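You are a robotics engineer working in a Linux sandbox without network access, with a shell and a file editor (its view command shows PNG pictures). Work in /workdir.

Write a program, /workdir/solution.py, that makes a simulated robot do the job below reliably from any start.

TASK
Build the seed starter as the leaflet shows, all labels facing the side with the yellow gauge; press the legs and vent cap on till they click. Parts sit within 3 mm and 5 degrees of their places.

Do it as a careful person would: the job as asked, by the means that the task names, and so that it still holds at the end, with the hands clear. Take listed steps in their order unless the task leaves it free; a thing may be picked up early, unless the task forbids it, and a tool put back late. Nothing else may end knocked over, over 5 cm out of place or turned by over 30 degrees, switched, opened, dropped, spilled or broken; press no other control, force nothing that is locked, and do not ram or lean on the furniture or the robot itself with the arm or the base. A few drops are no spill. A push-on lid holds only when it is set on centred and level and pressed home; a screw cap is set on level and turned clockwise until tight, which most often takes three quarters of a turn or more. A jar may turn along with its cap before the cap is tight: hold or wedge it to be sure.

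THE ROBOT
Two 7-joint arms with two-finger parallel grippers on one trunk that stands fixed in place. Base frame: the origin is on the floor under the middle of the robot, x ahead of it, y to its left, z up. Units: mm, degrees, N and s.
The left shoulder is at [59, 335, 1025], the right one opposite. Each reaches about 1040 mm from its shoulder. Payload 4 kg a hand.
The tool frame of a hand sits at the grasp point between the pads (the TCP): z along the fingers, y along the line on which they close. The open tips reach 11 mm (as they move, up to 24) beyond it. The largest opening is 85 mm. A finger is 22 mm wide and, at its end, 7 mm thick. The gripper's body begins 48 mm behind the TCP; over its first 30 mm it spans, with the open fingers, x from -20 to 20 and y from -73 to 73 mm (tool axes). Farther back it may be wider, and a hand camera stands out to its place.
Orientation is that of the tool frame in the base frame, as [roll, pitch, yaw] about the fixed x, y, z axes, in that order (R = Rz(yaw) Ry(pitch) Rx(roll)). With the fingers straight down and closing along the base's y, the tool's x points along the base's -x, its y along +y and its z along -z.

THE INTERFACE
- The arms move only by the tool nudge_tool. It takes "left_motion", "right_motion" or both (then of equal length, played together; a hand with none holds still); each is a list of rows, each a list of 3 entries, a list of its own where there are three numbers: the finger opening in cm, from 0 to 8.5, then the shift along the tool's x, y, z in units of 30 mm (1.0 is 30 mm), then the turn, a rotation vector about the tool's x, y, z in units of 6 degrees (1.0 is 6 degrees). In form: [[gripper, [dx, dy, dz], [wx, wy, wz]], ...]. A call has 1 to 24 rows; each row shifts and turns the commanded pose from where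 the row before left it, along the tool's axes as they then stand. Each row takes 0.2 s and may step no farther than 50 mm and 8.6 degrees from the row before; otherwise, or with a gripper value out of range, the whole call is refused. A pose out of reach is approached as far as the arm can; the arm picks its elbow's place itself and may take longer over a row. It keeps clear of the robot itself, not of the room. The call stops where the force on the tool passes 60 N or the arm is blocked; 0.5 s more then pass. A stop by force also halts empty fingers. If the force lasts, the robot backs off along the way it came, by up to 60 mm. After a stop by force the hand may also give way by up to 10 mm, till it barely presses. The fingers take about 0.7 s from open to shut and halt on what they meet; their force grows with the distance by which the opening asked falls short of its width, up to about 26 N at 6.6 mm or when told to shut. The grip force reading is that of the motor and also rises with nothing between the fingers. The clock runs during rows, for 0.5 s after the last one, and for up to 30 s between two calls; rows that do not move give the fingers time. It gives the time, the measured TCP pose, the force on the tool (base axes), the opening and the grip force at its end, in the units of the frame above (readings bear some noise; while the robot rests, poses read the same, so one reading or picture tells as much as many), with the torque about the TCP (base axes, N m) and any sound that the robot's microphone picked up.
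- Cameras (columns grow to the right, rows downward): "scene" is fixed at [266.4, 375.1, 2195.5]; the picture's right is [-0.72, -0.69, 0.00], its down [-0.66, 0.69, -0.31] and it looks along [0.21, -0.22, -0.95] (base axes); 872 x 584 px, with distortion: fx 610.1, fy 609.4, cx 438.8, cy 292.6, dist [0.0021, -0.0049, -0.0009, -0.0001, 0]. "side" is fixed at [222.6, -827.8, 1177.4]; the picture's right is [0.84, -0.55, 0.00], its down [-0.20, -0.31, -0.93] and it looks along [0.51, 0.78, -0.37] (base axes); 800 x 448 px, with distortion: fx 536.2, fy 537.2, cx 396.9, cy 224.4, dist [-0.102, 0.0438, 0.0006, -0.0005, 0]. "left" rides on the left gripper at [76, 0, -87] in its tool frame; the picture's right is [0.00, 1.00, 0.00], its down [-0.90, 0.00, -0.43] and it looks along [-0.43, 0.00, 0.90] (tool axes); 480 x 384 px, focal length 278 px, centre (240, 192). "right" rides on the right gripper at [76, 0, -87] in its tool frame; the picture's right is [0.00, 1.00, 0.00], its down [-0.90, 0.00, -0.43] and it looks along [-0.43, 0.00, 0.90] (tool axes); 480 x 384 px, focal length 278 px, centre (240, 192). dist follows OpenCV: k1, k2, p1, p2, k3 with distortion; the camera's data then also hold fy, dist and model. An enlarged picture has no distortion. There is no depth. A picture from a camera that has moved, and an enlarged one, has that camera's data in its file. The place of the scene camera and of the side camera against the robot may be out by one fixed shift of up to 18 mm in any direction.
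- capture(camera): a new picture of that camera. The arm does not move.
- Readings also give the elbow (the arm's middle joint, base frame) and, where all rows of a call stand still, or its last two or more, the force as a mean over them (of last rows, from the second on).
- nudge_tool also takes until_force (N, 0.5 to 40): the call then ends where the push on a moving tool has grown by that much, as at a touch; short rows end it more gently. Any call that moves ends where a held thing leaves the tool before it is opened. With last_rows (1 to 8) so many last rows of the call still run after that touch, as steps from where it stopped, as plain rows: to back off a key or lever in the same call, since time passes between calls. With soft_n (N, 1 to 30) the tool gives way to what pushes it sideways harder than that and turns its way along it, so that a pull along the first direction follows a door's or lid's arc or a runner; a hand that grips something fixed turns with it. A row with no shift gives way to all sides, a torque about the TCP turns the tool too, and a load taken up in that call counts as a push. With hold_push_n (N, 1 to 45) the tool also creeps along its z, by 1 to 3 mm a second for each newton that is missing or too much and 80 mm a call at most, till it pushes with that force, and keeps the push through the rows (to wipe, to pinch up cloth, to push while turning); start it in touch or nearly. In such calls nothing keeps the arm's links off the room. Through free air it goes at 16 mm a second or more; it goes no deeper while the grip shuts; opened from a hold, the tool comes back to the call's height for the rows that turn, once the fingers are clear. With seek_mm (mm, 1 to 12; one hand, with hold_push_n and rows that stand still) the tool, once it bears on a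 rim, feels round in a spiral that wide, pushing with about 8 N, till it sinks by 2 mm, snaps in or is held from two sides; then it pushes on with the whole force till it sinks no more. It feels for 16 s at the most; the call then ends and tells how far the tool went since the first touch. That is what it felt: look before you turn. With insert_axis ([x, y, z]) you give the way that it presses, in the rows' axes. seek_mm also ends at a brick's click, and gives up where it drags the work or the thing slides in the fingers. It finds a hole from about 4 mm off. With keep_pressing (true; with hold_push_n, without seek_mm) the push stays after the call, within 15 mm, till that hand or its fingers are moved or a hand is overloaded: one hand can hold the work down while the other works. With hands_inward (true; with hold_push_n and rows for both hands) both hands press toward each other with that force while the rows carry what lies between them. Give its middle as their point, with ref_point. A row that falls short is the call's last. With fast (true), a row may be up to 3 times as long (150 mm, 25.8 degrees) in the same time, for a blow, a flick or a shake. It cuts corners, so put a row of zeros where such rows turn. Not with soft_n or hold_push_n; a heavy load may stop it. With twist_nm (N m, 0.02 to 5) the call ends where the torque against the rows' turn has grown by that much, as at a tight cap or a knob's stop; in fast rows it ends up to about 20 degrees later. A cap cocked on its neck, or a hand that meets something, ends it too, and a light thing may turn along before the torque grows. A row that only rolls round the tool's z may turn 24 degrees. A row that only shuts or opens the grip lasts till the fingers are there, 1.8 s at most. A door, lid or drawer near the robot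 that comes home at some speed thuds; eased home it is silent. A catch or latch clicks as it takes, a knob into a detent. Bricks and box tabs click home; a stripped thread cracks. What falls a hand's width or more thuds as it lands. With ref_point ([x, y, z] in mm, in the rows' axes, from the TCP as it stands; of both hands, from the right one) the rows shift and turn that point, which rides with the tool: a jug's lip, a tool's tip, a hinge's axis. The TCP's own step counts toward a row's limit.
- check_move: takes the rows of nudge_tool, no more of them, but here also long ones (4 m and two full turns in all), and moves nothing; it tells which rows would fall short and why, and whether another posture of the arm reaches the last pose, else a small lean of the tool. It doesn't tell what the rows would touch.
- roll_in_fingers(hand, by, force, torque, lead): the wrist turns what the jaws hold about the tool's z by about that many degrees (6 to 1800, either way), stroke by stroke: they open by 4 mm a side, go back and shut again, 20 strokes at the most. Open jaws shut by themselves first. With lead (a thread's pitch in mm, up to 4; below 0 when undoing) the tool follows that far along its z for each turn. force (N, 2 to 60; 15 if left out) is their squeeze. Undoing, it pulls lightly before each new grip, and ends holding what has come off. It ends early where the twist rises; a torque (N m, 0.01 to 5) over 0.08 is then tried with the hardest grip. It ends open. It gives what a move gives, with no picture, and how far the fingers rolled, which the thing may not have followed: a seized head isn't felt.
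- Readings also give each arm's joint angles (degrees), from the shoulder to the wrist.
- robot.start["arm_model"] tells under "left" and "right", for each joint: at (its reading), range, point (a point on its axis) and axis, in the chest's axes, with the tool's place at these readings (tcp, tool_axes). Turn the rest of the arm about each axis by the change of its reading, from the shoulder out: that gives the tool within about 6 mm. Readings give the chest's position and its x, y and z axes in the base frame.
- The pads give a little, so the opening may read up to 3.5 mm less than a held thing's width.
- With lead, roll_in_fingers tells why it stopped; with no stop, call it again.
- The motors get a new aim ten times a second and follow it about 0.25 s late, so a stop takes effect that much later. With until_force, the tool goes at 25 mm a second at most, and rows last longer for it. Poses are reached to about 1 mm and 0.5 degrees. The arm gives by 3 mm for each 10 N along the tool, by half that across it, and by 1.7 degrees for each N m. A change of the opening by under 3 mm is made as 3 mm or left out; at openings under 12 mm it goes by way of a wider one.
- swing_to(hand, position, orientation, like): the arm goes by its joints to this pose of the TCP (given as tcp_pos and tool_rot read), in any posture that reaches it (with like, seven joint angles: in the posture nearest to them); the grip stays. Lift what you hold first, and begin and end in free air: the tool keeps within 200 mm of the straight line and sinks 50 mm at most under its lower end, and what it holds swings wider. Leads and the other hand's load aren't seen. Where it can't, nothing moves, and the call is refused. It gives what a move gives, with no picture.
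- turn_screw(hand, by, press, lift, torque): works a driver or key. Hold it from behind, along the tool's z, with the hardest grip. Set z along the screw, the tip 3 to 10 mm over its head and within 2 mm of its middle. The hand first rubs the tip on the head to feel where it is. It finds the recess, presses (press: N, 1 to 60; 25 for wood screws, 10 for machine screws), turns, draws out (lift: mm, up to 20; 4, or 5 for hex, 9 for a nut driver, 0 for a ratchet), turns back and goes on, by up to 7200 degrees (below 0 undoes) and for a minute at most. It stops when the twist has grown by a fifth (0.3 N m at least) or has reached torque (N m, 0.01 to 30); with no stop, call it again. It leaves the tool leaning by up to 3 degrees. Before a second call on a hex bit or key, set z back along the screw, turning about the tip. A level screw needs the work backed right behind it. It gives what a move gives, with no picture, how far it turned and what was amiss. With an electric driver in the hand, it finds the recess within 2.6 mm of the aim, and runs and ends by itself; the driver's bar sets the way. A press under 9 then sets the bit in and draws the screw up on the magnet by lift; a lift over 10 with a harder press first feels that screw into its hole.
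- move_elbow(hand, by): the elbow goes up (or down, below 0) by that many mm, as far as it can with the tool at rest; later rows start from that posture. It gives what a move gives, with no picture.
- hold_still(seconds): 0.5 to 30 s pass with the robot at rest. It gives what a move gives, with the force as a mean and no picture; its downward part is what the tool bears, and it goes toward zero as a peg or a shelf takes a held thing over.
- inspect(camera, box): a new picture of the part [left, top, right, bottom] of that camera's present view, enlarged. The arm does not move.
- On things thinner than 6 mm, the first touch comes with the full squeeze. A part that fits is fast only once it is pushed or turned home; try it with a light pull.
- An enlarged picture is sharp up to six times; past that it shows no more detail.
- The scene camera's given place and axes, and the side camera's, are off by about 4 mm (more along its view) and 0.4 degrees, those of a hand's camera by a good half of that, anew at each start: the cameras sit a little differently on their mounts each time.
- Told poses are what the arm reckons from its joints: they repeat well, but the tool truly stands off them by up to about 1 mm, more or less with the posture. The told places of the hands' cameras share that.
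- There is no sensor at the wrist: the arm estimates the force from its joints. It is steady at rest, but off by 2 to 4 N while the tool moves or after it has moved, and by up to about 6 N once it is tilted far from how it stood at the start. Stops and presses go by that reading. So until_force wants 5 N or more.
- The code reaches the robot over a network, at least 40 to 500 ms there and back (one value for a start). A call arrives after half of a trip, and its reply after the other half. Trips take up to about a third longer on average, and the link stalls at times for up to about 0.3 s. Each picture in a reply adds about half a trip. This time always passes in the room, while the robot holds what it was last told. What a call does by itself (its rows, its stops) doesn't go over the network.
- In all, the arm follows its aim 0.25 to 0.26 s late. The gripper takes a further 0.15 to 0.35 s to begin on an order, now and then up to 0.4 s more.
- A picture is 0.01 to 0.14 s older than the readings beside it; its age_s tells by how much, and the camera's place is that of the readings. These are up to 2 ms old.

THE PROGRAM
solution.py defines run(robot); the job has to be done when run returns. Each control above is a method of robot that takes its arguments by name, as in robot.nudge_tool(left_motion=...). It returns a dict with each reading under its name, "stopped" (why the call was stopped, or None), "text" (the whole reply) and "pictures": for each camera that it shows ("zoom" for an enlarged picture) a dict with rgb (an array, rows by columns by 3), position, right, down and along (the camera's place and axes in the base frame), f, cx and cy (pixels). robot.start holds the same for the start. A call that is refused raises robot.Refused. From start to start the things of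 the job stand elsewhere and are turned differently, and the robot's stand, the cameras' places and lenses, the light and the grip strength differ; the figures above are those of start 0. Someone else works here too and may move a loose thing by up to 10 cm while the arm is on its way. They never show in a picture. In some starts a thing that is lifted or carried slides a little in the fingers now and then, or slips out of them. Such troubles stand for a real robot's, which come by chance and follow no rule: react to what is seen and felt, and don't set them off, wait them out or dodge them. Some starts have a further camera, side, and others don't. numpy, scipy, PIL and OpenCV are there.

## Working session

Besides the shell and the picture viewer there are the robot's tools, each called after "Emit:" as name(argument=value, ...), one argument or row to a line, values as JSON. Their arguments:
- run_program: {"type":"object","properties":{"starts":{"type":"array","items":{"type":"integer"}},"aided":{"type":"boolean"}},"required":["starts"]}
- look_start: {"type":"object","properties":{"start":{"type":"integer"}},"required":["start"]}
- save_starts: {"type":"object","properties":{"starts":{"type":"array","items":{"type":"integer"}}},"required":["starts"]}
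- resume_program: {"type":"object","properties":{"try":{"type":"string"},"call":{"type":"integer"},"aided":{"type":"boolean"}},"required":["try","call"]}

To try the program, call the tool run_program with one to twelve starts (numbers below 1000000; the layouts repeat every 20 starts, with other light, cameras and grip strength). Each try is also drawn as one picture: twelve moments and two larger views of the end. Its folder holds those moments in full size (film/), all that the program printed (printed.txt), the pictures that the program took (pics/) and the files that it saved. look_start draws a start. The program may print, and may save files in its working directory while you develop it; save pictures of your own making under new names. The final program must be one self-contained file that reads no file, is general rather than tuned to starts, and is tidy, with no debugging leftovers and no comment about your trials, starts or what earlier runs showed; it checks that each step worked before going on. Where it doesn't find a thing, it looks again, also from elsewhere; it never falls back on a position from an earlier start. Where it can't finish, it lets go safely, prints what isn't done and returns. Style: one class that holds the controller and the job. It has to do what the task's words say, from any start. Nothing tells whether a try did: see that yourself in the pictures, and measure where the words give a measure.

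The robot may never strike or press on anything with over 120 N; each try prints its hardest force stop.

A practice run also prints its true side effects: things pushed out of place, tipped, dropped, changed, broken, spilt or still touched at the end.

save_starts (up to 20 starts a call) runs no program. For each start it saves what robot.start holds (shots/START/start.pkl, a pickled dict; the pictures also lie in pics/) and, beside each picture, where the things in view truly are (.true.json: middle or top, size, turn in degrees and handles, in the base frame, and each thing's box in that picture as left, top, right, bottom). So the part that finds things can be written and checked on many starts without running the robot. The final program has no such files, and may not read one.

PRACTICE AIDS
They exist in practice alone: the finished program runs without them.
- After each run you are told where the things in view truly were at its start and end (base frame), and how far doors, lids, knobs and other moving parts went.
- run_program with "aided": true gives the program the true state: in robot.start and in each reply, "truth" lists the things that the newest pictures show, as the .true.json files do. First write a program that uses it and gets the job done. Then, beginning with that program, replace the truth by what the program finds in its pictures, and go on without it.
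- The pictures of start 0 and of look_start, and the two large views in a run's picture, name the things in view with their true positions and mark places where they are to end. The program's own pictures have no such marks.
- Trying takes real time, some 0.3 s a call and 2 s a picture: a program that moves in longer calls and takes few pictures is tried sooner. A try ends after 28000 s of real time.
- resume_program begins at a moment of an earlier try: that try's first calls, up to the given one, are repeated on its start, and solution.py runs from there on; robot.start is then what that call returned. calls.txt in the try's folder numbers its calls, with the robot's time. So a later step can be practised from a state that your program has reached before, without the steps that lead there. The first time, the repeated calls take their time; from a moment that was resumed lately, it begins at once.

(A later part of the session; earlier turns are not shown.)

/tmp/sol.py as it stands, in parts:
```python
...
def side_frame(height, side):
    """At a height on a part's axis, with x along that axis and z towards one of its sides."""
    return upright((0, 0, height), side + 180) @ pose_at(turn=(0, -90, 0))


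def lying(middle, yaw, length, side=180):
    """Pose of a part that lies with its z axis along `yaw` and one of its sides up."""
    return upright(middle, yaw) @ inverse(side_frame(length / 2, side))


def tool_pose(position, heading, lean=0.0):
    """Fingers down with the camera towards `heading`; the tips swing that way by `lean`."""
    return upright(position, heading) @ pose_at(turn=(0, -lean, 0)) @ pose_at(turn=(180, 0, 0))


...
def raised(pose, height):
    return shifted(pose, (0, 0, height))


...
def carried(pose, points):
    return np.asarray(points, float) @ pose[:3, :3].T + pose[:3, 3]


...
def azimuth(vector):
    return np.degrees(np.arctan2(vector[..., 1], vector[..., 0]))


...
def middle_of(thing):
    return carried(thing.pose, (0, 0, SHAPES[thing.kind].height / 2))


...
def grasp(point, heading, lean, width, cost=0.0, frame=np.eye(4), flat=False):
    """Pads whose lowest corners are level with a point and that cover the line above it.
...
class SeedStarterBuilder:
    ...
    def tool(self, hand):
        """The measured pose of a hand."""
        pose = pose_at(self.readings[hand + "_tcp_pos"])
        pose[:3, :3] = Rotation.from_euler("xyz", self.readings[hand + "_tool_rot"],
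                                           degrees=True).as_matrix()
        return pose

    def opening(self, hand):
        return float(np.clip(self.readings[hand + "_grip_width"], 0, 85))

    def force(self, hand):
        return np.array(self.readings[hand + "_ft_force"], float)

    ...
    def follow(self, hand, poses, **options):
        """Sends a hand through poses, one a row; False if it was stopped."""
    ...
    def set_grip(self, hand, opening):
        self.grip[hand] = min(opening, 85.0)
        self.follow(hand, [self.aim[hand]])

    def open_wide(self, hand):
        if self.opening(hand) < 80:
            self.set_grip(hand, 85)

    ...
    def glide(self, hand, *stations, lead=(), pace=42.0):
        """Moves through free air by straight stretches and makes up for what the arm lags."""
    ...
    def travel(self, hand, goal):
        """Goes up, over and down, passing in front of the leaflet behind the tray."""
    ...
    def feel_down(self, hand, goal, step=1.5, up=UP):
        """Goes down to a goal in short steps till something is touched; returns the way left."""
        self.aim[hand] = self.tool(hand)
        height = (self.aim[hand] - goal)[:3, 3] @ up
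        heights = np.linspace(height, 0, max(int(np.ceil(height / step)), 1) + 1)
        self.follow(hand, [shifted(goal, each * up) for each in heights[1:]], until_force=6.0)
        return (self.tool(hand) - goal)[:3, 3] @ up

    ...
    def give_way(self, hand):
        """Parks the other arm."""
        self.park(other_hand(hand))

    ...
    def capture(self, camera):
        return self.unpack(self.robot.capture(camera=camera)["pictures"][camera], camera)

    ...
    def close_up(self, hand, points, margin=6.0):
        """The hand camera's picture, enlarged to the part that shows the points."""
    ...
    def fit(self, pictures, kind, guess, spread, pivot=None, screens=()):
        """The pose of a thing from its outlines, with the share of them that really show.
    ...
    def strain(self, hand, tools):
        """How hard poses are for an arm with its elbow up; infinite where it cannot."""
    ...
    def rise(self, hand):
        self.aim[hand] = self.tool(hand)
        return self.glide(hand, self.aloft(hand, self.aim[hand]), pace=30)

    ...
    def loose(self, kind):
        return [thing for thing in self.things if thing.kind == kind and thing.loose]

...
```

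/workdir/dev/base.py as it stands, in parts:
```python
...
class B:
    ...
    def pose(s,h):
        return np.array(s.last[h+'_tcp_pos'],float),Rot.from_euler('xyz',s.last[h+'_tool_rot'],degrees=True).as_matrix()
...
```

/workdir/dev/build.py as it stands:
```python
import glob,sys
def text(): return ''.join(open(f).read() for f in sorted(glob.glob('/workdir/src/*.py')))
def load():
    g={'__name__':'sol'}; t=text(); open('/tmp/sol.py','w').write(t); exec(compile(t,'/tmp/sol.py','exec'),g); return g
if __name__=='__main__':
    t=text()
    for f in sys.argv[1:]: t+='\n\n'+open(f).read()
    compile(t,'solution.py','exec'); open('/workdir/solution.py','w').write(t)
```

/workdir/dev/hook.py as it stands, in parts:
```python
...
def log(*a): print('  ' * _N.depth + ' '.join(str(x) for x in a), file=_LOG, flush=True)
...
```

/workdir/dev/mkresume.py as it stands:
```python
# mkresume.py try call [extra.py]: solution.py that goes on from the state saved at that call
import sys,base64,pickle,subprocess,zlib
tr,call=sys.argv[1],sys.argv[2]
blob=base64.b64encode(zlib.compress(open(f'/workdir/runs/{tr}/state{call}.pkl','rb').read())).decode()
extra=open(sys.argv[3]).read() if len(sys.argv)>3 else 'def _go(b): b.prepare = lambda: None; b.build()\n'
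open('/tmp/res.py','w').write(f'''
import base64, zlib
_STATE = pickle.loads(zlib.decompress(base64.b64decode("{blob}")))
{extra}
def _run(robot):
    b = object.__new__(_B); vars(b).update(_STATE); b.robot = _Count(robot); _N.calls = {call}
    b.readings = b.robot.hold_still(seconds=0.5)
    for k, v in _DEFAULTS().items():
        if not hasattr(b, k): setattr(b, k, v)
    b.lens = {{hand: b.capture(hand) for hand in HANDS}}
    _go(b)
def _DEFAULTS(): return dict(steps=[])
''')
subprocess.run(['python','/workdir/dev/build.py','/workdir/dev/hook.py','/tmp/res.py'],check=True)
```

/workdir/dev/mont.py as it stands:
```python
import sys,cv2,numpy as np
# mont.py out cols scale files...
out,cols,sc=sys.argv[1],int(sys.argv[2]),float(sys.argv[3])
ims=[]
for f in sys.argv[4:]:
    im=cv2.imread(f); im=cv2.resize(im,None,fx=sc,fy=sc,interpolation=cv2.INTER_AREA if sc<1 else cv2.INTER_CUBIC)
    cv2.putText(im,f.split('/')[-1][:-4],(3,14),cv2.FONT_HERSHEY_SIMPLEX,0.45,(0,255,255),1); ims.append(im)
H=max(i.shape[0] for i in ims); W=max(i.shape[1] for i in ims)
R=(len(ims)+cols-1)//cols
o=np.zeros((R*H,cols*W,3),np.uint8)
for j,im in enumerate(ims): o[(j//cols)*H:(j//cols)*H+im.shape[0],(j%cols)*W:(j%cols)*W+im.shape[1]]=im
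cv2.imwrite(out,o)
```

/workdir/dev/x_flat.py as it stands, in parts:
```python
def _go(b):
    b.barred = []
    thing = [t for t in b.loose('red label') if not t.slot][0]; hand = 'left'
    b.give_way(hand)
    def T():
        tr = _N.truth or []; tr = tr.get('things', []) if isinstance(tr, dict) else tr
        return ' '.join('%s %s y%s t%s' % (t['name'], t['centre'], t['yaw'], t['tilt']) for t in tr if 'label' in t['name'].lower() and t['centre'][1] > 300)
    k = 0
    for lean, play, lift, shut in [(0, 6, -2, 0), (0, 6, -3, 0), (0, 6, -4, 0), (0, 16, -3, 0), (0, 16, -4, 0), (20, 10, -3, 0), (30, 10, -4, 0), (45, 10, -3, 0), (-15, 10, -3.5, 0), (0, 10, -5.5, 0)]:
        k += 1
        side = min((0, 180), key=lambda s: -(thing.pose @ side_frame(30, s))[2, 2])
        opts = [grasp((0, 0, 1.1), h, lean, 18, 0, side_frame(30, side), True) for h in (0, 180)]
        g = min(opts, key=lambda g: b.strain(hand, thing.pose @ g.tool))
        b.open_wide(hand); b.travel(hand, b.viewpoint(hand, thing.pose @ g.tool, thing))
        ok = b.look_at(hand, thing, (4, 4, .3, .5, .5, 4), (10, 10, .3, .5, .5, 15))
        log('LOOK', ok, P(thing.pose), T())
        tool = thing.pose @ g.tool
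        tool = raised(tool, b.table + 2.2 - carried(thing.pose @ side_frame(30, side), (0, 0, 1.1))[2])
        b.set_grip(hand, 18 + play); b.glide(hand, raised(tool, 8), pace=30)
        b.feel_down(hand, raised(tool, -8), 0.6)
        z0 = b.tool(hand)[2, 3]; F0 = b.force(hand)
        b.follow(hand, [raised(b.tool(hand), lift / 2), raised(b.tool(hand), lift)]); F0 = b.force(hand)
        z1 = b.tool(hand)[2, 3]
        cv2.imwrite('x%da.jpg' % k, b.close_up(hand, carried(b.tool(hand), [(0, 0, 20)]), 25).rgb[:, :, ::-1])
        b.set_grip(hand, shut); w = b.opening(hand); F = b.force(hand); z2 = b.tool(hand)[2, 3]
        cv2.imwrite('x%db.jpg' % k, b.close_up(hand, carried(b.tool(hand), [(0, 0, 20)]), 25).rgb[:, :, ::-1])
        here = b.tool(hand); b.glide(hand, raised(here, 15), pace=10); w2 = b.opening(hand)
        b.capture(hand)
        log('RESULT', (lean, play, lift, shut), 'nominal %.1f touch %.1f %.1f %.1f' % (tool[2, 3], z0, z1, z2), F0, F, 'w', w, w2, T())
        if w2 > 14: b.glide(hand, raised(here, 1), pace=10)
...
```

View /tmp/m.jpg

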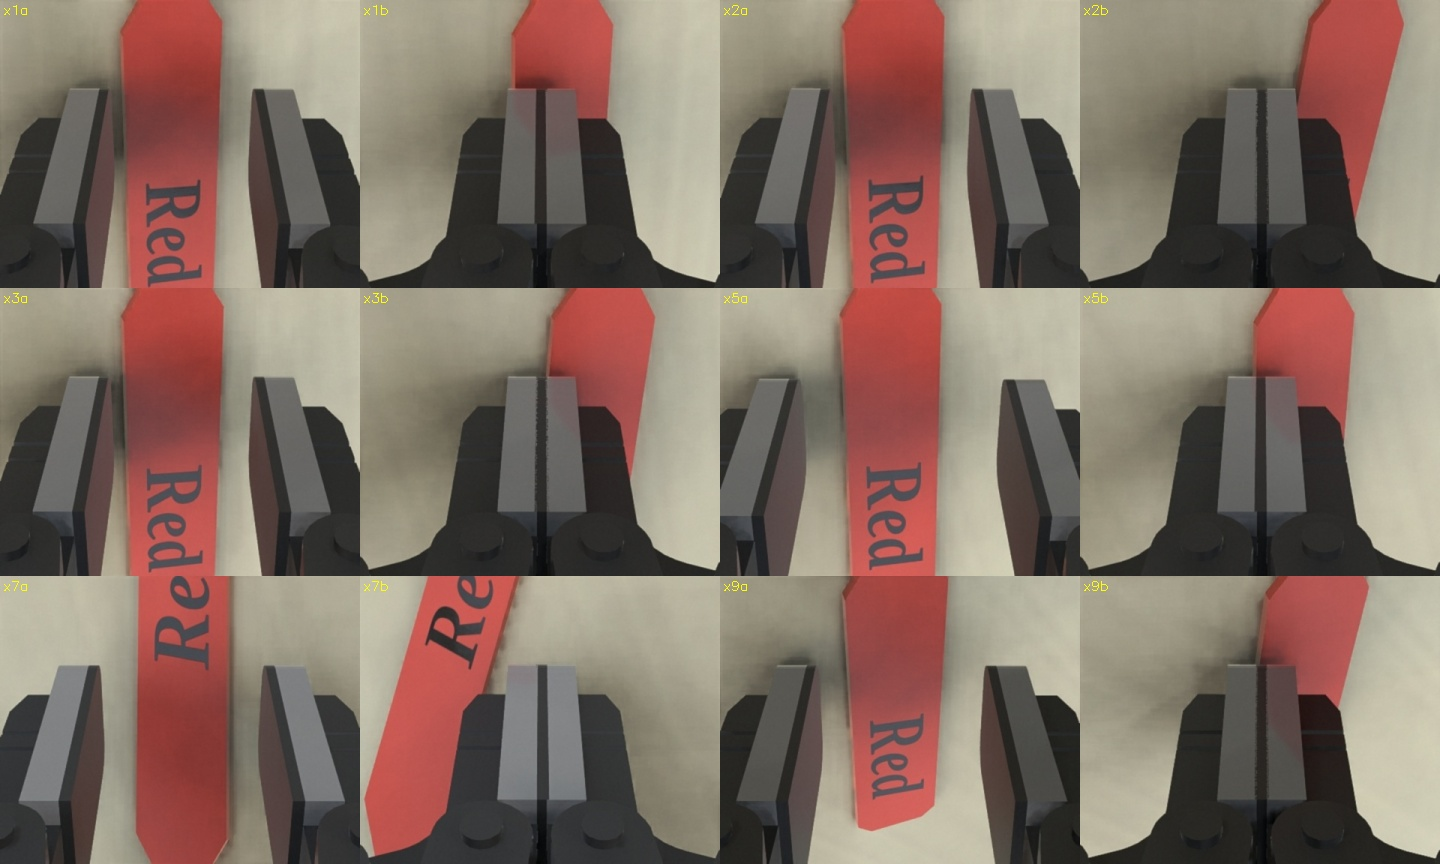

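```bash
cd /workdir && python - <<'E'
s=open('dev/x_flat.py').read()
a=s.index('[(0, 6, -2, 0)'); b=s.index(':\n        k += 1')
s=s[:a]+'[(0, 6, 0, 0), (0, 6, -1, 0), (0, 6, -2.5, 0), (0, 16, 0, 0), (0, 6, 0.8, 0), (0, 6, 0, 15), (20, 6, 0, 0), (30, 6, -1, 0), (-15, 6, 0, 0), (10, 6, -1, 15), (0, 16, -2, 15)]'+s[b:]
s=s.replace("        k += 1\n","        k += 1; thing.pose = lying((*middle_of(thing)[:2], b.table + 1.1), azimuth(thing.pose[:3, 2]), 80)\n")
s=s.replace("(4, 4, .3, .5, .5, 4), (10, 10, .3, .5, .5, 15)","(4, 4, .1, .1, .1, 4), (10, 10, .1, .1, .1, 15)")
s=s.replace("b.follow(hand, [raised(b.tool(hand), lift / 2), raised(b.tool(hand), lift)]);","lift and b.follow(hand, [raised(b.tool(hand), lift / 2), raised(b.tool(hand), lift)]);")
open('dev/x_flat.py','w').write(s)
E
python dev/mkresume.py 020_start19 495 dev/x_flat.py
```

```text
(no output)
```

Emit:
resume_program(
  try="020_start19",
  call=495,
  aided=true,
)

```text
start 19: the program ran to its end; ended at 1362 s after 162 calls; force stops 0; side effects: none; picture: runs/023_start19/film.png
truly, at the start (base frame, mm): pot deck middle [816.0, -246.0, 760.0], turned -97.0 degrees; sown pot middle [624.0, 444.0, 770.0], turned -126.0 degrees; sown pot middle [544.0, 569.0, 770.0], turned -120.0 degrees; sown pot middle [557.0, -25.0, 770.0], turned -157.0 degrees; sown pot middle [669.0, 321.0, 770.0], turned -53.0 degrees; sown pot middle [550.0, 254.0, 770.0], turned 77.0 degrees; sown pot middle [717.0, 587.0, 770.0], turned 13.0 degrees; red pot label middle [672.0, -239.0, 786.0], turned -93.0 degrees; yellow pot label middle [677.0, -125.0, 786.0], turned -93.0 degrees; blue pot label middle [674.0, -201.0, 786.0], turned -93.0 degrees; red pot label middle [676.0, -163.0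, 786.0], turned -93.0 degrees; yellow pot label middle [671.0, -277.0, 786.0], turned -93.0 degrees; blue pot label middle [669.0, -315.0, 786.0], turned -93.0 degrees; humidity dome middle [812.0, 371.0, 794.0], turned 88.0 degrees; deck leg middle [742.0, -447.0, 748.0], turned 169.0 degrees; deck leg middle [554.0, -97.0, 748.0], turned -139.0 degrees
truly, at the end (base frame, mm): pot deck middle [716.0, 68.0, 791.0], turned -90.0 degrees; sown pot middle [681.0, 128.0, 774.0], turned 90.0 degrees; sown pot middle [681.0, 69.0, 774.0], turned 90.0 degrees; sown pot middle [753.0, 68.0, 774.0], turned 90.0 degrees; sown pot middle [752.0, 127.0, 774.0], turned -90.0 degrees; sown pot middle [751.0, 7.0, 774.0], turned 90.0 degrees; sown pot middle [681.0, 8.0, 774.0], turned -90.0 degrees; red pot label middle [752.0, 126.0, 812.0], turned -90.0 degrees; yellow pot label middle [753.0, 67.0, 812.0], turned -90.0 degrees; blue pot label middle [751.0, 6.0, 812.0], turned -90.0 degrees; red pot label middle [556.0, 415.0, 741.0], turned 0.0 degrees; yellow pot label middle [669.0, -277.0, 786.0], turned -91.0 degrees; blue pot label middle [668.0, -315.0, 786.0], turned -91.0 degrees; humidity dome middle [812.0, 371.0, 794.0], turned 88.0 degrees; deck leg middle [766.0, -33.0, 769.0], turned -29.0 degrees; deck leg middle [667.0, 171.0, 769.0], turned -178.0 degrees
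[ WARN:0@18.239] global loadsave.cpp:1063 imwrite_ Unsupported depth image for selected encoder is fallbacked to CV_8U.
```

```bash
cd /workdir && grep -E "RESULT|STOP|Trace|Error|> feel" runs/023_start19/log.txt | cut -c1-220;  python dev/mont.py /tmp/m.jpg 4 0.75 runs/023_start19/x{1,2,3,6,7,9}{a,b}.jpg
```

```text
> feel_down left [590.9 479.1 758.8 | yaw 88.7 tilt 180.0] 0.60 @505 t=1100
STOP stopped in row 3 (left hand): the held thing left the tool; the commanded pose is now the measured one
RESULT (0, 6, 0, 0) nominal 766.8 touch 763.7 763.7 765.3 [ 0.3 -0.4  1.6] [ 1.5 -0.2  4.4] w 0.0 0.0 red pot label [587.0, 469.0, 741.0] y0.0 t90
> feel_down left [587.2 479.7 758.8 | yaw 89.6 tilt 180.0] 0.60 @518 t=1122
STOP stopped in row 1 (left hand): the held thing left the tool; the commanded pose is now the measured one
STOP stopped in row 3 (left hand): the held thing left the tool; the commanded pose is now the measured one
RESULT (0, 6, -1, 0) nominal 766.8 touch 763.8 763.8 765.6 [-0.2 -0.5  3.6] [ 0.9 -0.8  1. ] w 0.0 0.0 red pot label [587.0, 469.0, 741.0] y0.0 t90
> feel_down left [586.9 479.8 758.8 | yaw 90.2 tilt 180.0] 0.60 @532 t=1144
RESULT (0, 6, -2.5, 0) nominal 766.8 touch 763.7 763.7 763.6 [-0.8  0.1  4.6] [ 0.4 -0.5  4.4] w 0.0 0.0 red pot label [556.0, 415.0, 741.0] y0.0 t90
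> feel_down left [586.9 479.8 758.8 | yaw 90.2 tilt 180.0] 0.60 @547 t=1168
RESULT (0, 16, 0, 0) nominal 766.8 touch 762.7 762.7 763.6 [-1.6 -0.7  7.2] [-0.9 -0.8  8.3] w 0.0 0.0 red pot label [556.0, 415.0, 741.0] y0.0 t90
> feel_down left [586.9 479.8 758.8 | yaw 90.2 tilt 180.0] 0.60 @561 t=1190
RESULT (0, 6, 0.8, 0) nominal 766.8 touch 763.7 764.8 764.8 [-0.2 -0.4  0. ] [-0.7 -0.6 -0.5] w 0.0 0.0 red pot label [556.0, 415.0, 741.0] y0.0 t90
> feel_down left [586.9 479.8 758.8 | yaw 90.2 tilt 180.0] 0.60 @575 t=1212
RESULT (0, 6, 0, 15) nominal 766.8 touch 763.9 763.9 764.3 [0.7 0.1 1.2] [0.9 0.1 1.2] w 15.2 15.2 red pot label [556.0, 415.0, 741.0] y0.0 t90
> feel_down left [586.9 475.6 761.1 | yaw 90.2 tilt 160.0] 0.60 @589 t=1236
RESULT (20, 6, 0, 0) nominal 769.1 touch 766.2 766.2 766.2 [-0.2  0.2  2.6] [0.4 0.1 0.6] w 0.0 0.0 red pot label [556.0, 415.0, 741.0] y0.0 t90
> feel_down left [586.9 473.3 761.0 | yaw 90.2 tilt 150.0] 0.60 @602 t=1258
RESULT (30, 6, -1, 0) nominal 769.0 touch 766.0 765.9 766.0 [-0.5  0.9  4. ] [2.1 1.  3.1] w 0.0 0.0 red pot label [556.0, 415.0, 741.0] y0.0 t90
> feel_down left [586.9 476.7 760.8 | yaw -89.8 tilt 165.0] 0.60 @617 t=1290
RESULT (-15, 6, 0, 0) nominal 768.8 touch 765.8 765.8 765.8 [0.1 0.2 1.9] [1.  0.2 0.3] w 0.0 0.0 red pot label [556.0, 415.0, 741.0] y0.0 t90
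> feel_down left [586.9 477.8 760.4 | yaw 90.2 tilt 170.0] 0.60 @631 t=1319
RESULT (10, 6, -1, 15) nominal 768.4 touch 765.2 765.1 765.6 [0.1 0.2 3.5] [-0.2  0.1  3.3] w 15.6 15.2 red pot label [556.0, 415.0, 741.0] y0.0 t90
> feel_down left [586.9 479.8 758.8 | yaw 90.2 tilt 180.0] 0.60 @646 t=1344
RESULT (0, 16, -2, 15) nominal 766.8 touch 762.7 762.8 763.9 [-1.7 -0.1  5.2] [-1.6  0.9  5.6] w 15.6 15.2 red pot label [556.0, 415.0, 741.0] y0.0 t90
```

```bash
cd /workdir && cat > dev/x_flat.py <<'E'
def _go(b):
    b.barred = []
    thing = [t for t in b.loose('red label') if not t.slot][0]; hand = 'left'
    b.give_way(hand)
    def TT():
        tr = _N.truth or []; tr = tr.get('things', []) if isinstance(tr, dict) else tr
        return [t for t in tr if 'label' in t['name'].lower() and t['centre'][1] > 230]
    def T(): return ' '.join('%s y%s t%s' % (t['centre'], t['yaw'], t['tilt']) for t in TT())
    k = 0
    for lean, play, lift, shut in TRIALS:
        k += 1
        b.open_wide(hand); b.travel(hand, tool_pose((*middle_of(thing)[:2], 900), 60)); pic = b.capture(hand)
        t = TT()[0]
        pose, sc = max((b.fit([pic], thing.kind, lying((*t['centre'][:2], b.table + 1.1), t['yaw'] + a, 80), (2, 2, .1, .1, .1, 2)) for a in (90, -90)), key=lambda r: r[1])
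        thing.pose = lying((*carried(pose, (0, 0, 40))[:2], b.table + 1.1), azimuth(pose[:3, 2]), 80)
        opts = [grasp((0, 0, 1.1), h, lean, 18, 0, side_frame(35, 180), True) for h in (0, 180)]
        g = min(opts, key=lambda g: b.strain(hand, thing.pose @ g.tool))
        tool = thing.pose @ g.tool
        b.set_grip(hand, 18 + play); b.travel(hand, raised(tool, 5))
        b.feel_down(hand, raised(tool, -8), 0.6)
        z0 = b.tool(hand)[2, 3]
        lift and b.follow(hand, [raised(b.tool(hand), lift / 2), raised(b.tool(hand), lift)]); F0 = b.force(hand)
        z1 = b.tool(hand)[2, 3]
        cv2.imwrite('x%da.jpg' % k, b.close_up(hand, carried(b.tool(hand), [(0, 0, 20)]), 25).rgb[:, :, ::-1].astype(np.uint8))
        b.set_grip(hand, shut); w = b.opening(hand); F = b.force(hand); z2 = b.tool(hand)[2, 3]; gf = b.readings['left_grip_force']
        cv2.imwrite('x%db.jpg' % k, b.close_up(hand, carried(b.tool(hand), [(0, 0, 20)]), 25).rgb[:, :, ::-1].astype(np.uint8))
        here = b.tool(hand); b.glide(hand, raised(here, 15), pace=5); w2 = b.opening(hand)
        b.capture(hand)
        log('RESULT', (lean, play, lift, shut), '%.2f nominal %.1f touch %.1f %.1f %.1f' % (sc, tool[2, 3], z0, z1, z2), F0, F, 'w', w, w2, 'gf', gf, T())
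        b.glide(hand, raised(here, 3), pace=10)
        b.set_grip(hand, 30); b.rise(hand)
TRIALS = [(0, 5, 0, 17), (0, 5, -1.5, 17), (0, 5, -1.5, 16), (0, 5, 0.6, 16.5), (0, 5, -4, 16.5), (20, 5, -1, 16.5), (38, 5, -1, 16.5), (10, 5, -3, 16.5), (0, 5, -1.5, 14), (0, 5, -7, 16), (30, 5, -5, 0)]
E
python dev/mkresume.py 020_start19 495 dev/x_flat.py
```

```text
(no output)
```

Emit:
resume_program(
  try="020_start19",
  call=495,
  aided=true,
)

```text
start 19: the program ran to its end; ended at 1379 s after 170 calls; force stops 0; side effects: none; picture: runs/024_start19/film.png
truly, at the start (base frame, mm): pot deck middle [816.0, -246.0, 760.0], turned -97.0 degrees; sown pot middle [624.0, 444.0, 770.0], turned -126.0 degrees; sown pot middle [544.0, 569.0, 770.0], turned -120.0 degrees; sown pot middle [557.0, -25.0, 770.0], turned -157.0 degrees; sown pot middle [669.0, 321.0, 770.0], turned -53.0 degrees; sown pot middle [550.0, 254.0, 770.0], turned 77.0 degrees; sown pot middle [717.0, 587.0, 770.0], turned 13.0 degrees; red pot label middle [672.0, -239.0, 786.0], turned -93.0 degrees; yellow pot label middle [677.0, -125.0, 786.0], turned -93.0 degrees; blue pot label middle [674.0, -201.0, 786.0], turned -93.0 degrees; red pot label middle [676.0, -163.0, 786.0], turned -93.0 degrees; yellow pot label middle [671.0, -277.0, 786.0], turned -93.0 degrees; blue pot label middle [669.0, -315.0, 786.0], turned -93.0 degrees; humidity dome middle [812.0, 371.0, 794.0], turned 88.0 degrees; deck leg middle [742.0, -447.0, 748.0], turned 169.0 degrees; deck leg middle [554.0, -97.0, 748.0], turned -139.0 degrees
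truly, at the end (base frame, mm): pot deck middle [716.0, 68.0, 791.0], turned -90.0 degrees; sown pot middle [681.0, 128.0, 774.0], turned 90.0 degrees; sown pot middle [681.0, 69.0, 774.0], turned 90.0 degrees; sown pot middle [753.0, 68.0, 774.0], turned 90.0 degrees; sown pot middle [752.0, 127.0, 774.0], turned -90.0 degrees; sown pot middle [751.0, 7.0, 774.0], turned 90.0 degrees; sown pot middle [681.0, 8.0, 774.0], turned -90.0 degrees; red pot label middle [752.0, 126.0, 812.0], turned -90.0 degrees; yellow pot label middle [753.0, 67.0, 812.0], turned -90.0 degrees; blue pot label middle [751.0, 6.0, 812.0], turned -90.0 degrees; red pot label middle [552.0, 415.0, 741.0], turned -2.0 degrees; yellow pot label middle [669.0, -277.0, 786.0], turned -91.0 degrees; blue pot label middle [668.0, -315.0, 786.0], turned -91.0 degrees; humidity dome middle [812.0, 371.0, 794.0], turned 88.0 degrees; deck leg middle [766.0, -33.0, 769.0], turned -29.0 degrees; deck leg middle [667.0, 171.0, 769.0], turned -178.0 degrees
```

```bash
cd /workdir && grep -E "RESULT|STOP|Trace|Error|NOTE" runs/024_start19/log.txt | cut -c1-220;  python dev/mont.py /tmp/m.jpg 4 0.75 runs/024_start19/x{1,2,3,4,5,6,7,8,9,10,11}b.jpg
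```

```text
RESULT (0, 5, 0, 17) 1.00 nominal 766.8 touch 763.8 763.8 764.1 [ 0.7 -0.3  1.7] [ 0.9 -0.5  1.7] w 17.6 17.6 gf 1.0 [590.0, 469.0, 741.0] y-1.0 t90
STOP stopped in row 4 (left hand): the held thing left the tool; the commanded pose is now the measured one
RESULT (0, 5, -1.5, 17) 1.00 nominal 766.8 touch 764.0 763.9 765.5 [ 0.  -0.8  2.5] [-0.1  0.1  6.6] w 14.8 17.6 gf 4.0 [589.0, 469.0, 741.0] y-1.0 t90
RESULT (0, 5, -1.5, 16) 1.00 nominal 766.8 touch 763.9 763.9 765.5 [-0.7 -0.6  3.5] [ 0.6 -0.1  5.6] w 15.6 15.6 gf 0.1 [588.0, 468.0, 741.0] y-1.0 t90
RESULT (0, 5, 0.6, 16.5) 1.00 nominal 766.8 touch 763.8 763.8 765.7 [0.5 0.7 1. ] [0.5 0.5 3.1] w 16.8 16.8 gf 0.0 [585.0, 468.0, 741.0] y-1.0 t90
STOP stopped in row 5 (left hand): the held thing left the tool; the commanded pose is now the measured one
RESULT (0, 5, -4, 16.5) 1.00 nominal 766.8 touch 763.9 763.7 765.3 [-2.   0.   7.9] [0.4 0.6 8.7] w 14.8 16.8 gf 6.2 [585.0, 468.0, 741.0] y-1.0 t90
RESULT (20, 5, -1, 16.5) 1.00 nominal 769.1 touch 766.3 766.2 766.2 [0.2 0.6 2.6] [-0.3  1.1  5.2] w 16.4 15.9 gf 1.0 [554.0, 414.0, 741.0] y-1.0 t90
RESULT (38, 5, -1, 16.5) 1.00 nominal 768.4 touch 765.5 765.5 765.7 [0.3 0.3 3.4] [-0.3  0.8  4.4] w 18.0 18.0 gf 28.9 [555.0, 414.0, 756.0] y-1.0 t90
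STOP stopped in row 1 (left hand): the held thing left the tool; the commanded pose is now the measured one
STOP stopped in row 5 (left hand): the held thing left the tool; the commanded pose is now the measured one
RESULT (10, 5, -3, 16.5) 1.00 nominal 768.4 touch 765.2 765.2 765.7 [ 1.1 -0.2  7. ] [ 0.7 -0.2 -0.1] w 18.0 18.0 gf 29.1 [555.0, 414.0, 756.0] y-1.0 t90
STOP stopped in row 1 (left hand): the held thing left the tool; the commanded pose is now the measured one
RESULT (0, 5, -1.5, 14) 1.00 nominal 766.8 touch 763.9 763.9 765.7 [-0.1  0.2  3.7] [1.1 0.4 0.6] w 14.0 14.0 gf 0.5 [552.0, 415.0, 741.0] y-2.0 t90
STOP stopped in row 1 (left hand): the held thing left the tool; the commanded pose is now the measured one
RESULT (0, 5, -7, 16) 1.00 nominal 766.8 touch 763.8 763.7 765.9 [-4.  -0.4 13.2] [0.2 1.6 3.9] w 12.8 15.6 gf 0.0 [551.0, 415.0, 741.0] y-2.0 t90
RESULT (30, 5, -5, 0) 1.00 nominal 769.0 touch 766.3 766.2 766.3 [-2.8  0.7 10.8] [-1.5  0.4 10.5] w 18.0 18.0 gf 28.9 [552.0, 414.0, 756.0] y-2.0 t90
```

View /tmp/m.jpg

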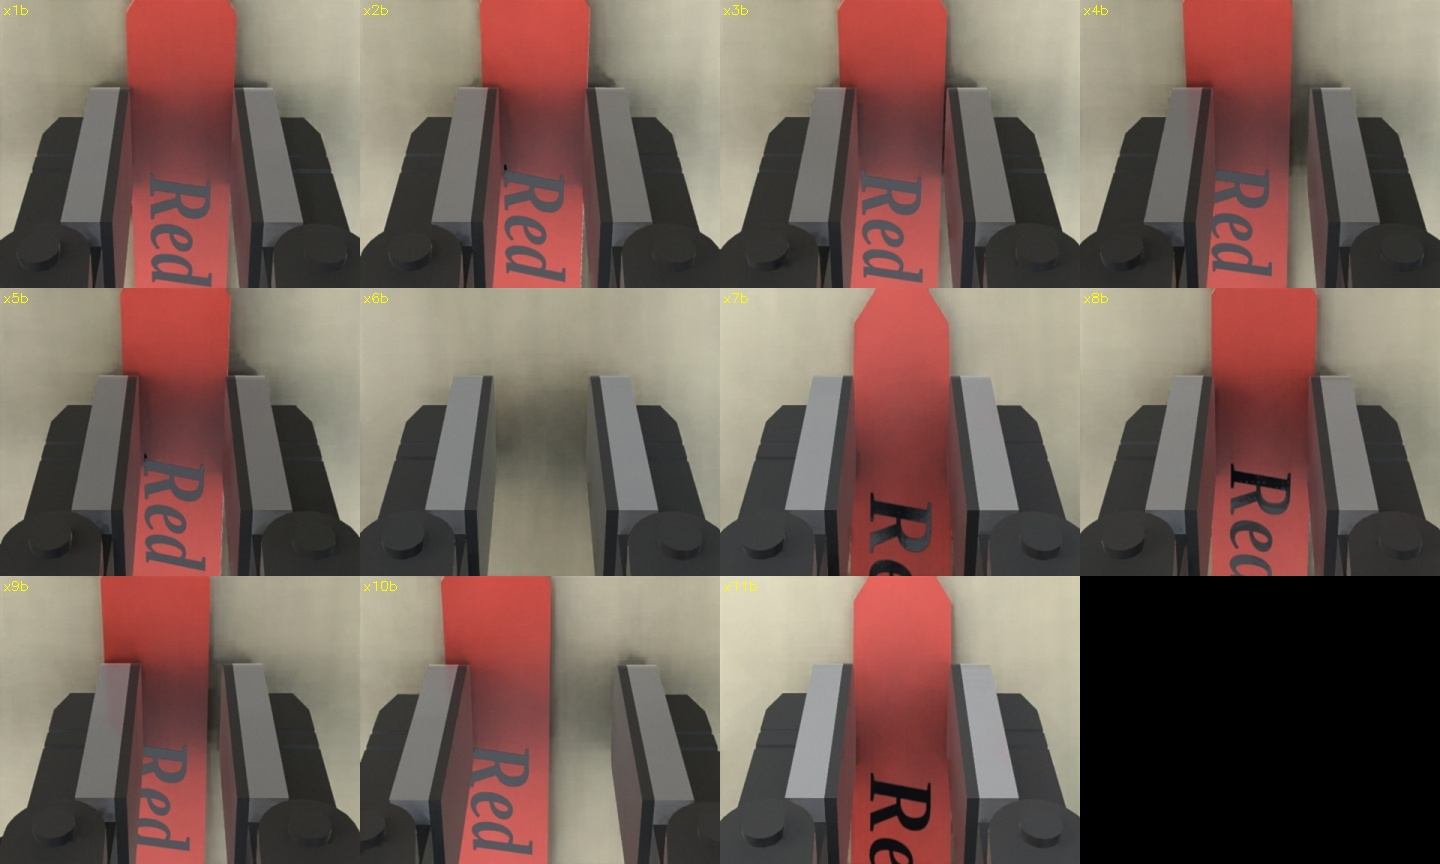

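```bash
cd /workdir && sed -i 's/^TRIALS = .*/TRIALS = [(30, 10, -3, 0), (38, 10, -3, 0), (45, 10, -3, 0), (10, 10, -3, 0), (20, 10, -3, 0), (30, 16, -3, 0), (38, 16, -1.5, 0), (-30, 10, -3, 0), (-15, 10, -3, 0), (20, 10, -5, 0), (38, 5, -4, 0), (10, 5, -5, 0), (30, 5, -1.5, 0), (45, 16, -4, 0), (20, 5, -3, 0), (-30, 5, -4, 0)]/' dev/x_flat.py && sed -i 's/b.set_grip(hand, 18 + play); b.travel(hand, raised(tool, 5))/b.set_grip(hand, 18 + play); ok = b.travel(hand, raised(tool, 5))\n        if not ok: log("RESULT unreachable", lean); continue/' dev/x_flat.py && python dev/mkresume.py 020_start19 495 dev/x_flat.py
```

```text
(no output)
```

Emit:
resume_program(
  try="020_start19",
  call=495,
  aided=true,
)

```text
start 19: the program ran to its end; ended at 1588 s after 254 calls; force stops 0; side effects: none; picture: runs/025_start19/film.png
truly, at the start (base frame, mm): pot deck middle [816.0, -246.0, 760.0], turned -97.0 degrees; sown pot middle [624.0, 444.0, 770.0], turned -126.0 degrees; sown pot middle [544.0, 569.0, 770.0], turned -120.0 degrees; sown pot middle [557.0, -25.0, 770.0], turned -157.0 degrees; sown pot middle [669.0, 321.0, 770.0], turned -53.0 degrees; sown pot middle [550.0, 254.0, 770.0], turned 77.0 degrees; sown pot middle [717.0, 587.0, 770.0], turned 13.0 degrees; red pot label middle [672.0, -239.0, 786.0], turned -93.0 degrees; yellow pot label middle [677.0, -125.0, 786.0], turned -93.0 degrees; blue pot label middle [674.0, -201.0, 786.0], turned -93.0 degrees; red pot label middle [676.0, -163.0, 786.0], turned -93.0 degrees; yellow pot label middle [671.0, -277.0, 786.0], turned -93.0 degrees; blue pot label middle [669.0, -315.0, 786.0], turned -93.0 degrees; humidity dome middle [812.0, 371.0, 794.0], turned 88.0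 degrees; deck leg middle [742.0, -447.0, 748.0], turned 169.0 degrees; deck leg middle [554.0, -97.0, 748.0], turned -139.0 degrees
truly, at the end (base frame, mm): pot deck middle [716.0, 68.0, 791.0], turned -90.0 degrees; sown pot middle [681.0, 128.0, 774.0], turned 90.0 degrees; sown pot middle [681.0, 69.0, 774.0], turned 90.0 degrees; sown pot middle [753.0, 68.0, 774.0], turned 90.0 degrees; sown pot middle [752.0, 127.0, 774.0], turned -90.0 degrees; sown pot middle [751.0, 7.0, 774.0], turned 90.0 degrees; sown pot middle [681.0, 8.0, 774.0], turned -90.0 degrees; red pot label middle [752.0, 126.0, 812.0], turned -90.0 degrees; yellow pot label middle [753.0, 67.0, 812.0], turned -90.0 degrees; blue pot label middle [751.0, 6.0, 812.0], turned -90.0 degrees; red pot label middle [574.0, 416.0, 741.0], turned -3.0 degrees; yellow pot label middle [669.0, -277.0, 786.0], turned -91.0 degrees; blue pot label middle [668.0, -315.0, 786.0], turned -91.0 degrees; humidity dome middle [812.0, 371.0, 794.0], turned 88.0 degrees; deck leg middle [766.0, -33.0, 769.0], turned -29.0 degrees; deck leg middle [667.0, 171.0, 769.0], turned -178.0 degrees
```

```bash
cd /workdir && grep -E "RESULT|Trace|Error|NOTE" $(ls -d runs/* | tail -1)/log.txt | cut -c1-220
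```

```text
RESULT (30, 10, -3, 0) 1.00 nominal 769.0 touch 765.8 765.7 766.3 [-1.4 -0.5  6.3] [-0.4 -0.5  7.6] w 18.0 18.0 gf 29.1 [591.0, 468.0, 756.0] y-2.0 t90
RESULT (38, 10, -3, 0) 1.00 nominal 768.4 touch 765.3 765.2 765.7 [-1.   1.2  7.4] [-1.6 -0.6  8.1] w 18.0 18.0 gf 28.4 [592.0, 469.0, 756.0] y-2.0 t90
RESULT (45, 10, -3, 0) 1.00 nominal 767.4 touch 764.0 764.0 764.2 [-1.8 -1.8  6. ] [-2.3 -1.1  6.5] w 0.0 0.0 gf 20.8 [561.0, 415.0, 741.0] y-2.0 t90
RESULT (10, 10, -3, 0) 1.00 nominal 768.4 touch 764.9 764.9 765.5 [-1.1 -0.4  6.8] [-1.8  0.4  9. ] w 18.0 18.0 gf 28.5 [562.0, 415.0, 756.0] y-2.0 t90
RESULT (20, 10, -3, 0) 1.00 nominal 769.1 touch 765.8 765.7 766.2 [-0.6  0.2  6.8] [-1.3  0.2  7. ] w 18.0 18.0 gf 28.8 [564.0, 415.0, 756.0] y-2.0 t90
RESULT (30, 16, -3, 0) 1.00 nominal 769.0 touch 765.4 765.4 766.4 [-0.5  1.1  7.4] [-0.7  0.   7.6] w 18.0 18.0 gf 28.3 [566.0, 416.0, 755.0] y-2.0 t90
RESULT (38, 16, -1.5, 0) 1.00 nominal 768.4 touch 764.8 764.8 765.8 [-0.4  1.2  5.9] [-2.2 -0.5  7.6] w 18.0 18.0 gf 28.4 [566.0, 416.0, 756.0] y-2.0 t90
RESULT (-30, 10, -3, 0) 1.00 nominal 769.0 touch 765.5 765.5 765.9 [-0.9 -1.3  6.2] [-0.8 -1.3  7.4] w 18.0 18.0 gf 28.3 [568.0, 415.0, 755.0] y-3.0 t90
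RESULT (-15, 10, -3, 0) 1.00 nominal 768.8 touch 765.3 765.3 765.8 [0.1 0.6 7.7] [0.1 0.1 7.9] w 18.0 18.0 gf 28.4 [569.0, 415.0, 756.0] y-2.0 t90
RESULT (20, 10, -5, 0) 1.00 nominal 769.1 touch 765.9 765.7 766.3 [-1.8  0.1  9.1] [-3.4 -0.2 10.7] w 18.0 18.0 gf 29.3 [570.0, 415.0, 756.0] y-2.0 t90
RESULT (38, 5, -4, 0) 1.00 nominal 768.4 touch 765.4 765.3 765.5 [-0.4  0.5  7.9] [-3.4  0.3  8.7] w 18.0 18.0 gf 28.0 [570.0, 415.0, 756.0] y-2.0 t90
RESULT (10, 5, -5, 0) 1.00 nominal 768.4 touch 765.4 765.4 765.5 [-1.9  0.2 10. ] [-2.7 -0.5  9.3] w 18.0 18.0 gf 28.7 [572.0, 415.0, 756.0] y-2.0 t90
RESULT (30, 5, -1.5, 0) 1.00 nominal 769.0 touch 766.1 766.1 766.4 [-0.6 -0.3  6. ] [-1.   0.3  5.6] w 18.0 18.0 gf 26.4 [573.0, 415.0, 756.0] y-2.0 t90
RESULT (45, 16, -4, 0) 1.00 nominal 767.4 touch 763.9 763.8 764.6 [-2.3 -2.9  7. ] [-1.1  0.2  8.1] w 18.0 18.0 gf 29.1 [572.0, 415.0, 756.0] y-3.0 t90
RESULT (20, 5, -3, 0) 1.00 nominal 769.1 touch 766.0 766.0 766.2 [-1.2  0.8  5.8] [-1.   0.8  7.1] w 18.0 18.0 gf 28.2 [572.0, 415.0, 756.0] y-3.0 t90
RESULT (-30, 5, -4, 0) 1.00 nominal 769.0 touch 766.0 765.9 766.3 [-1.8 -0.6  8.7] [0.2 0.7 7.3] w 18.0 18.0 gf 25.7 [574.0, 415.0, 756.0] y-4.0 t90
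```

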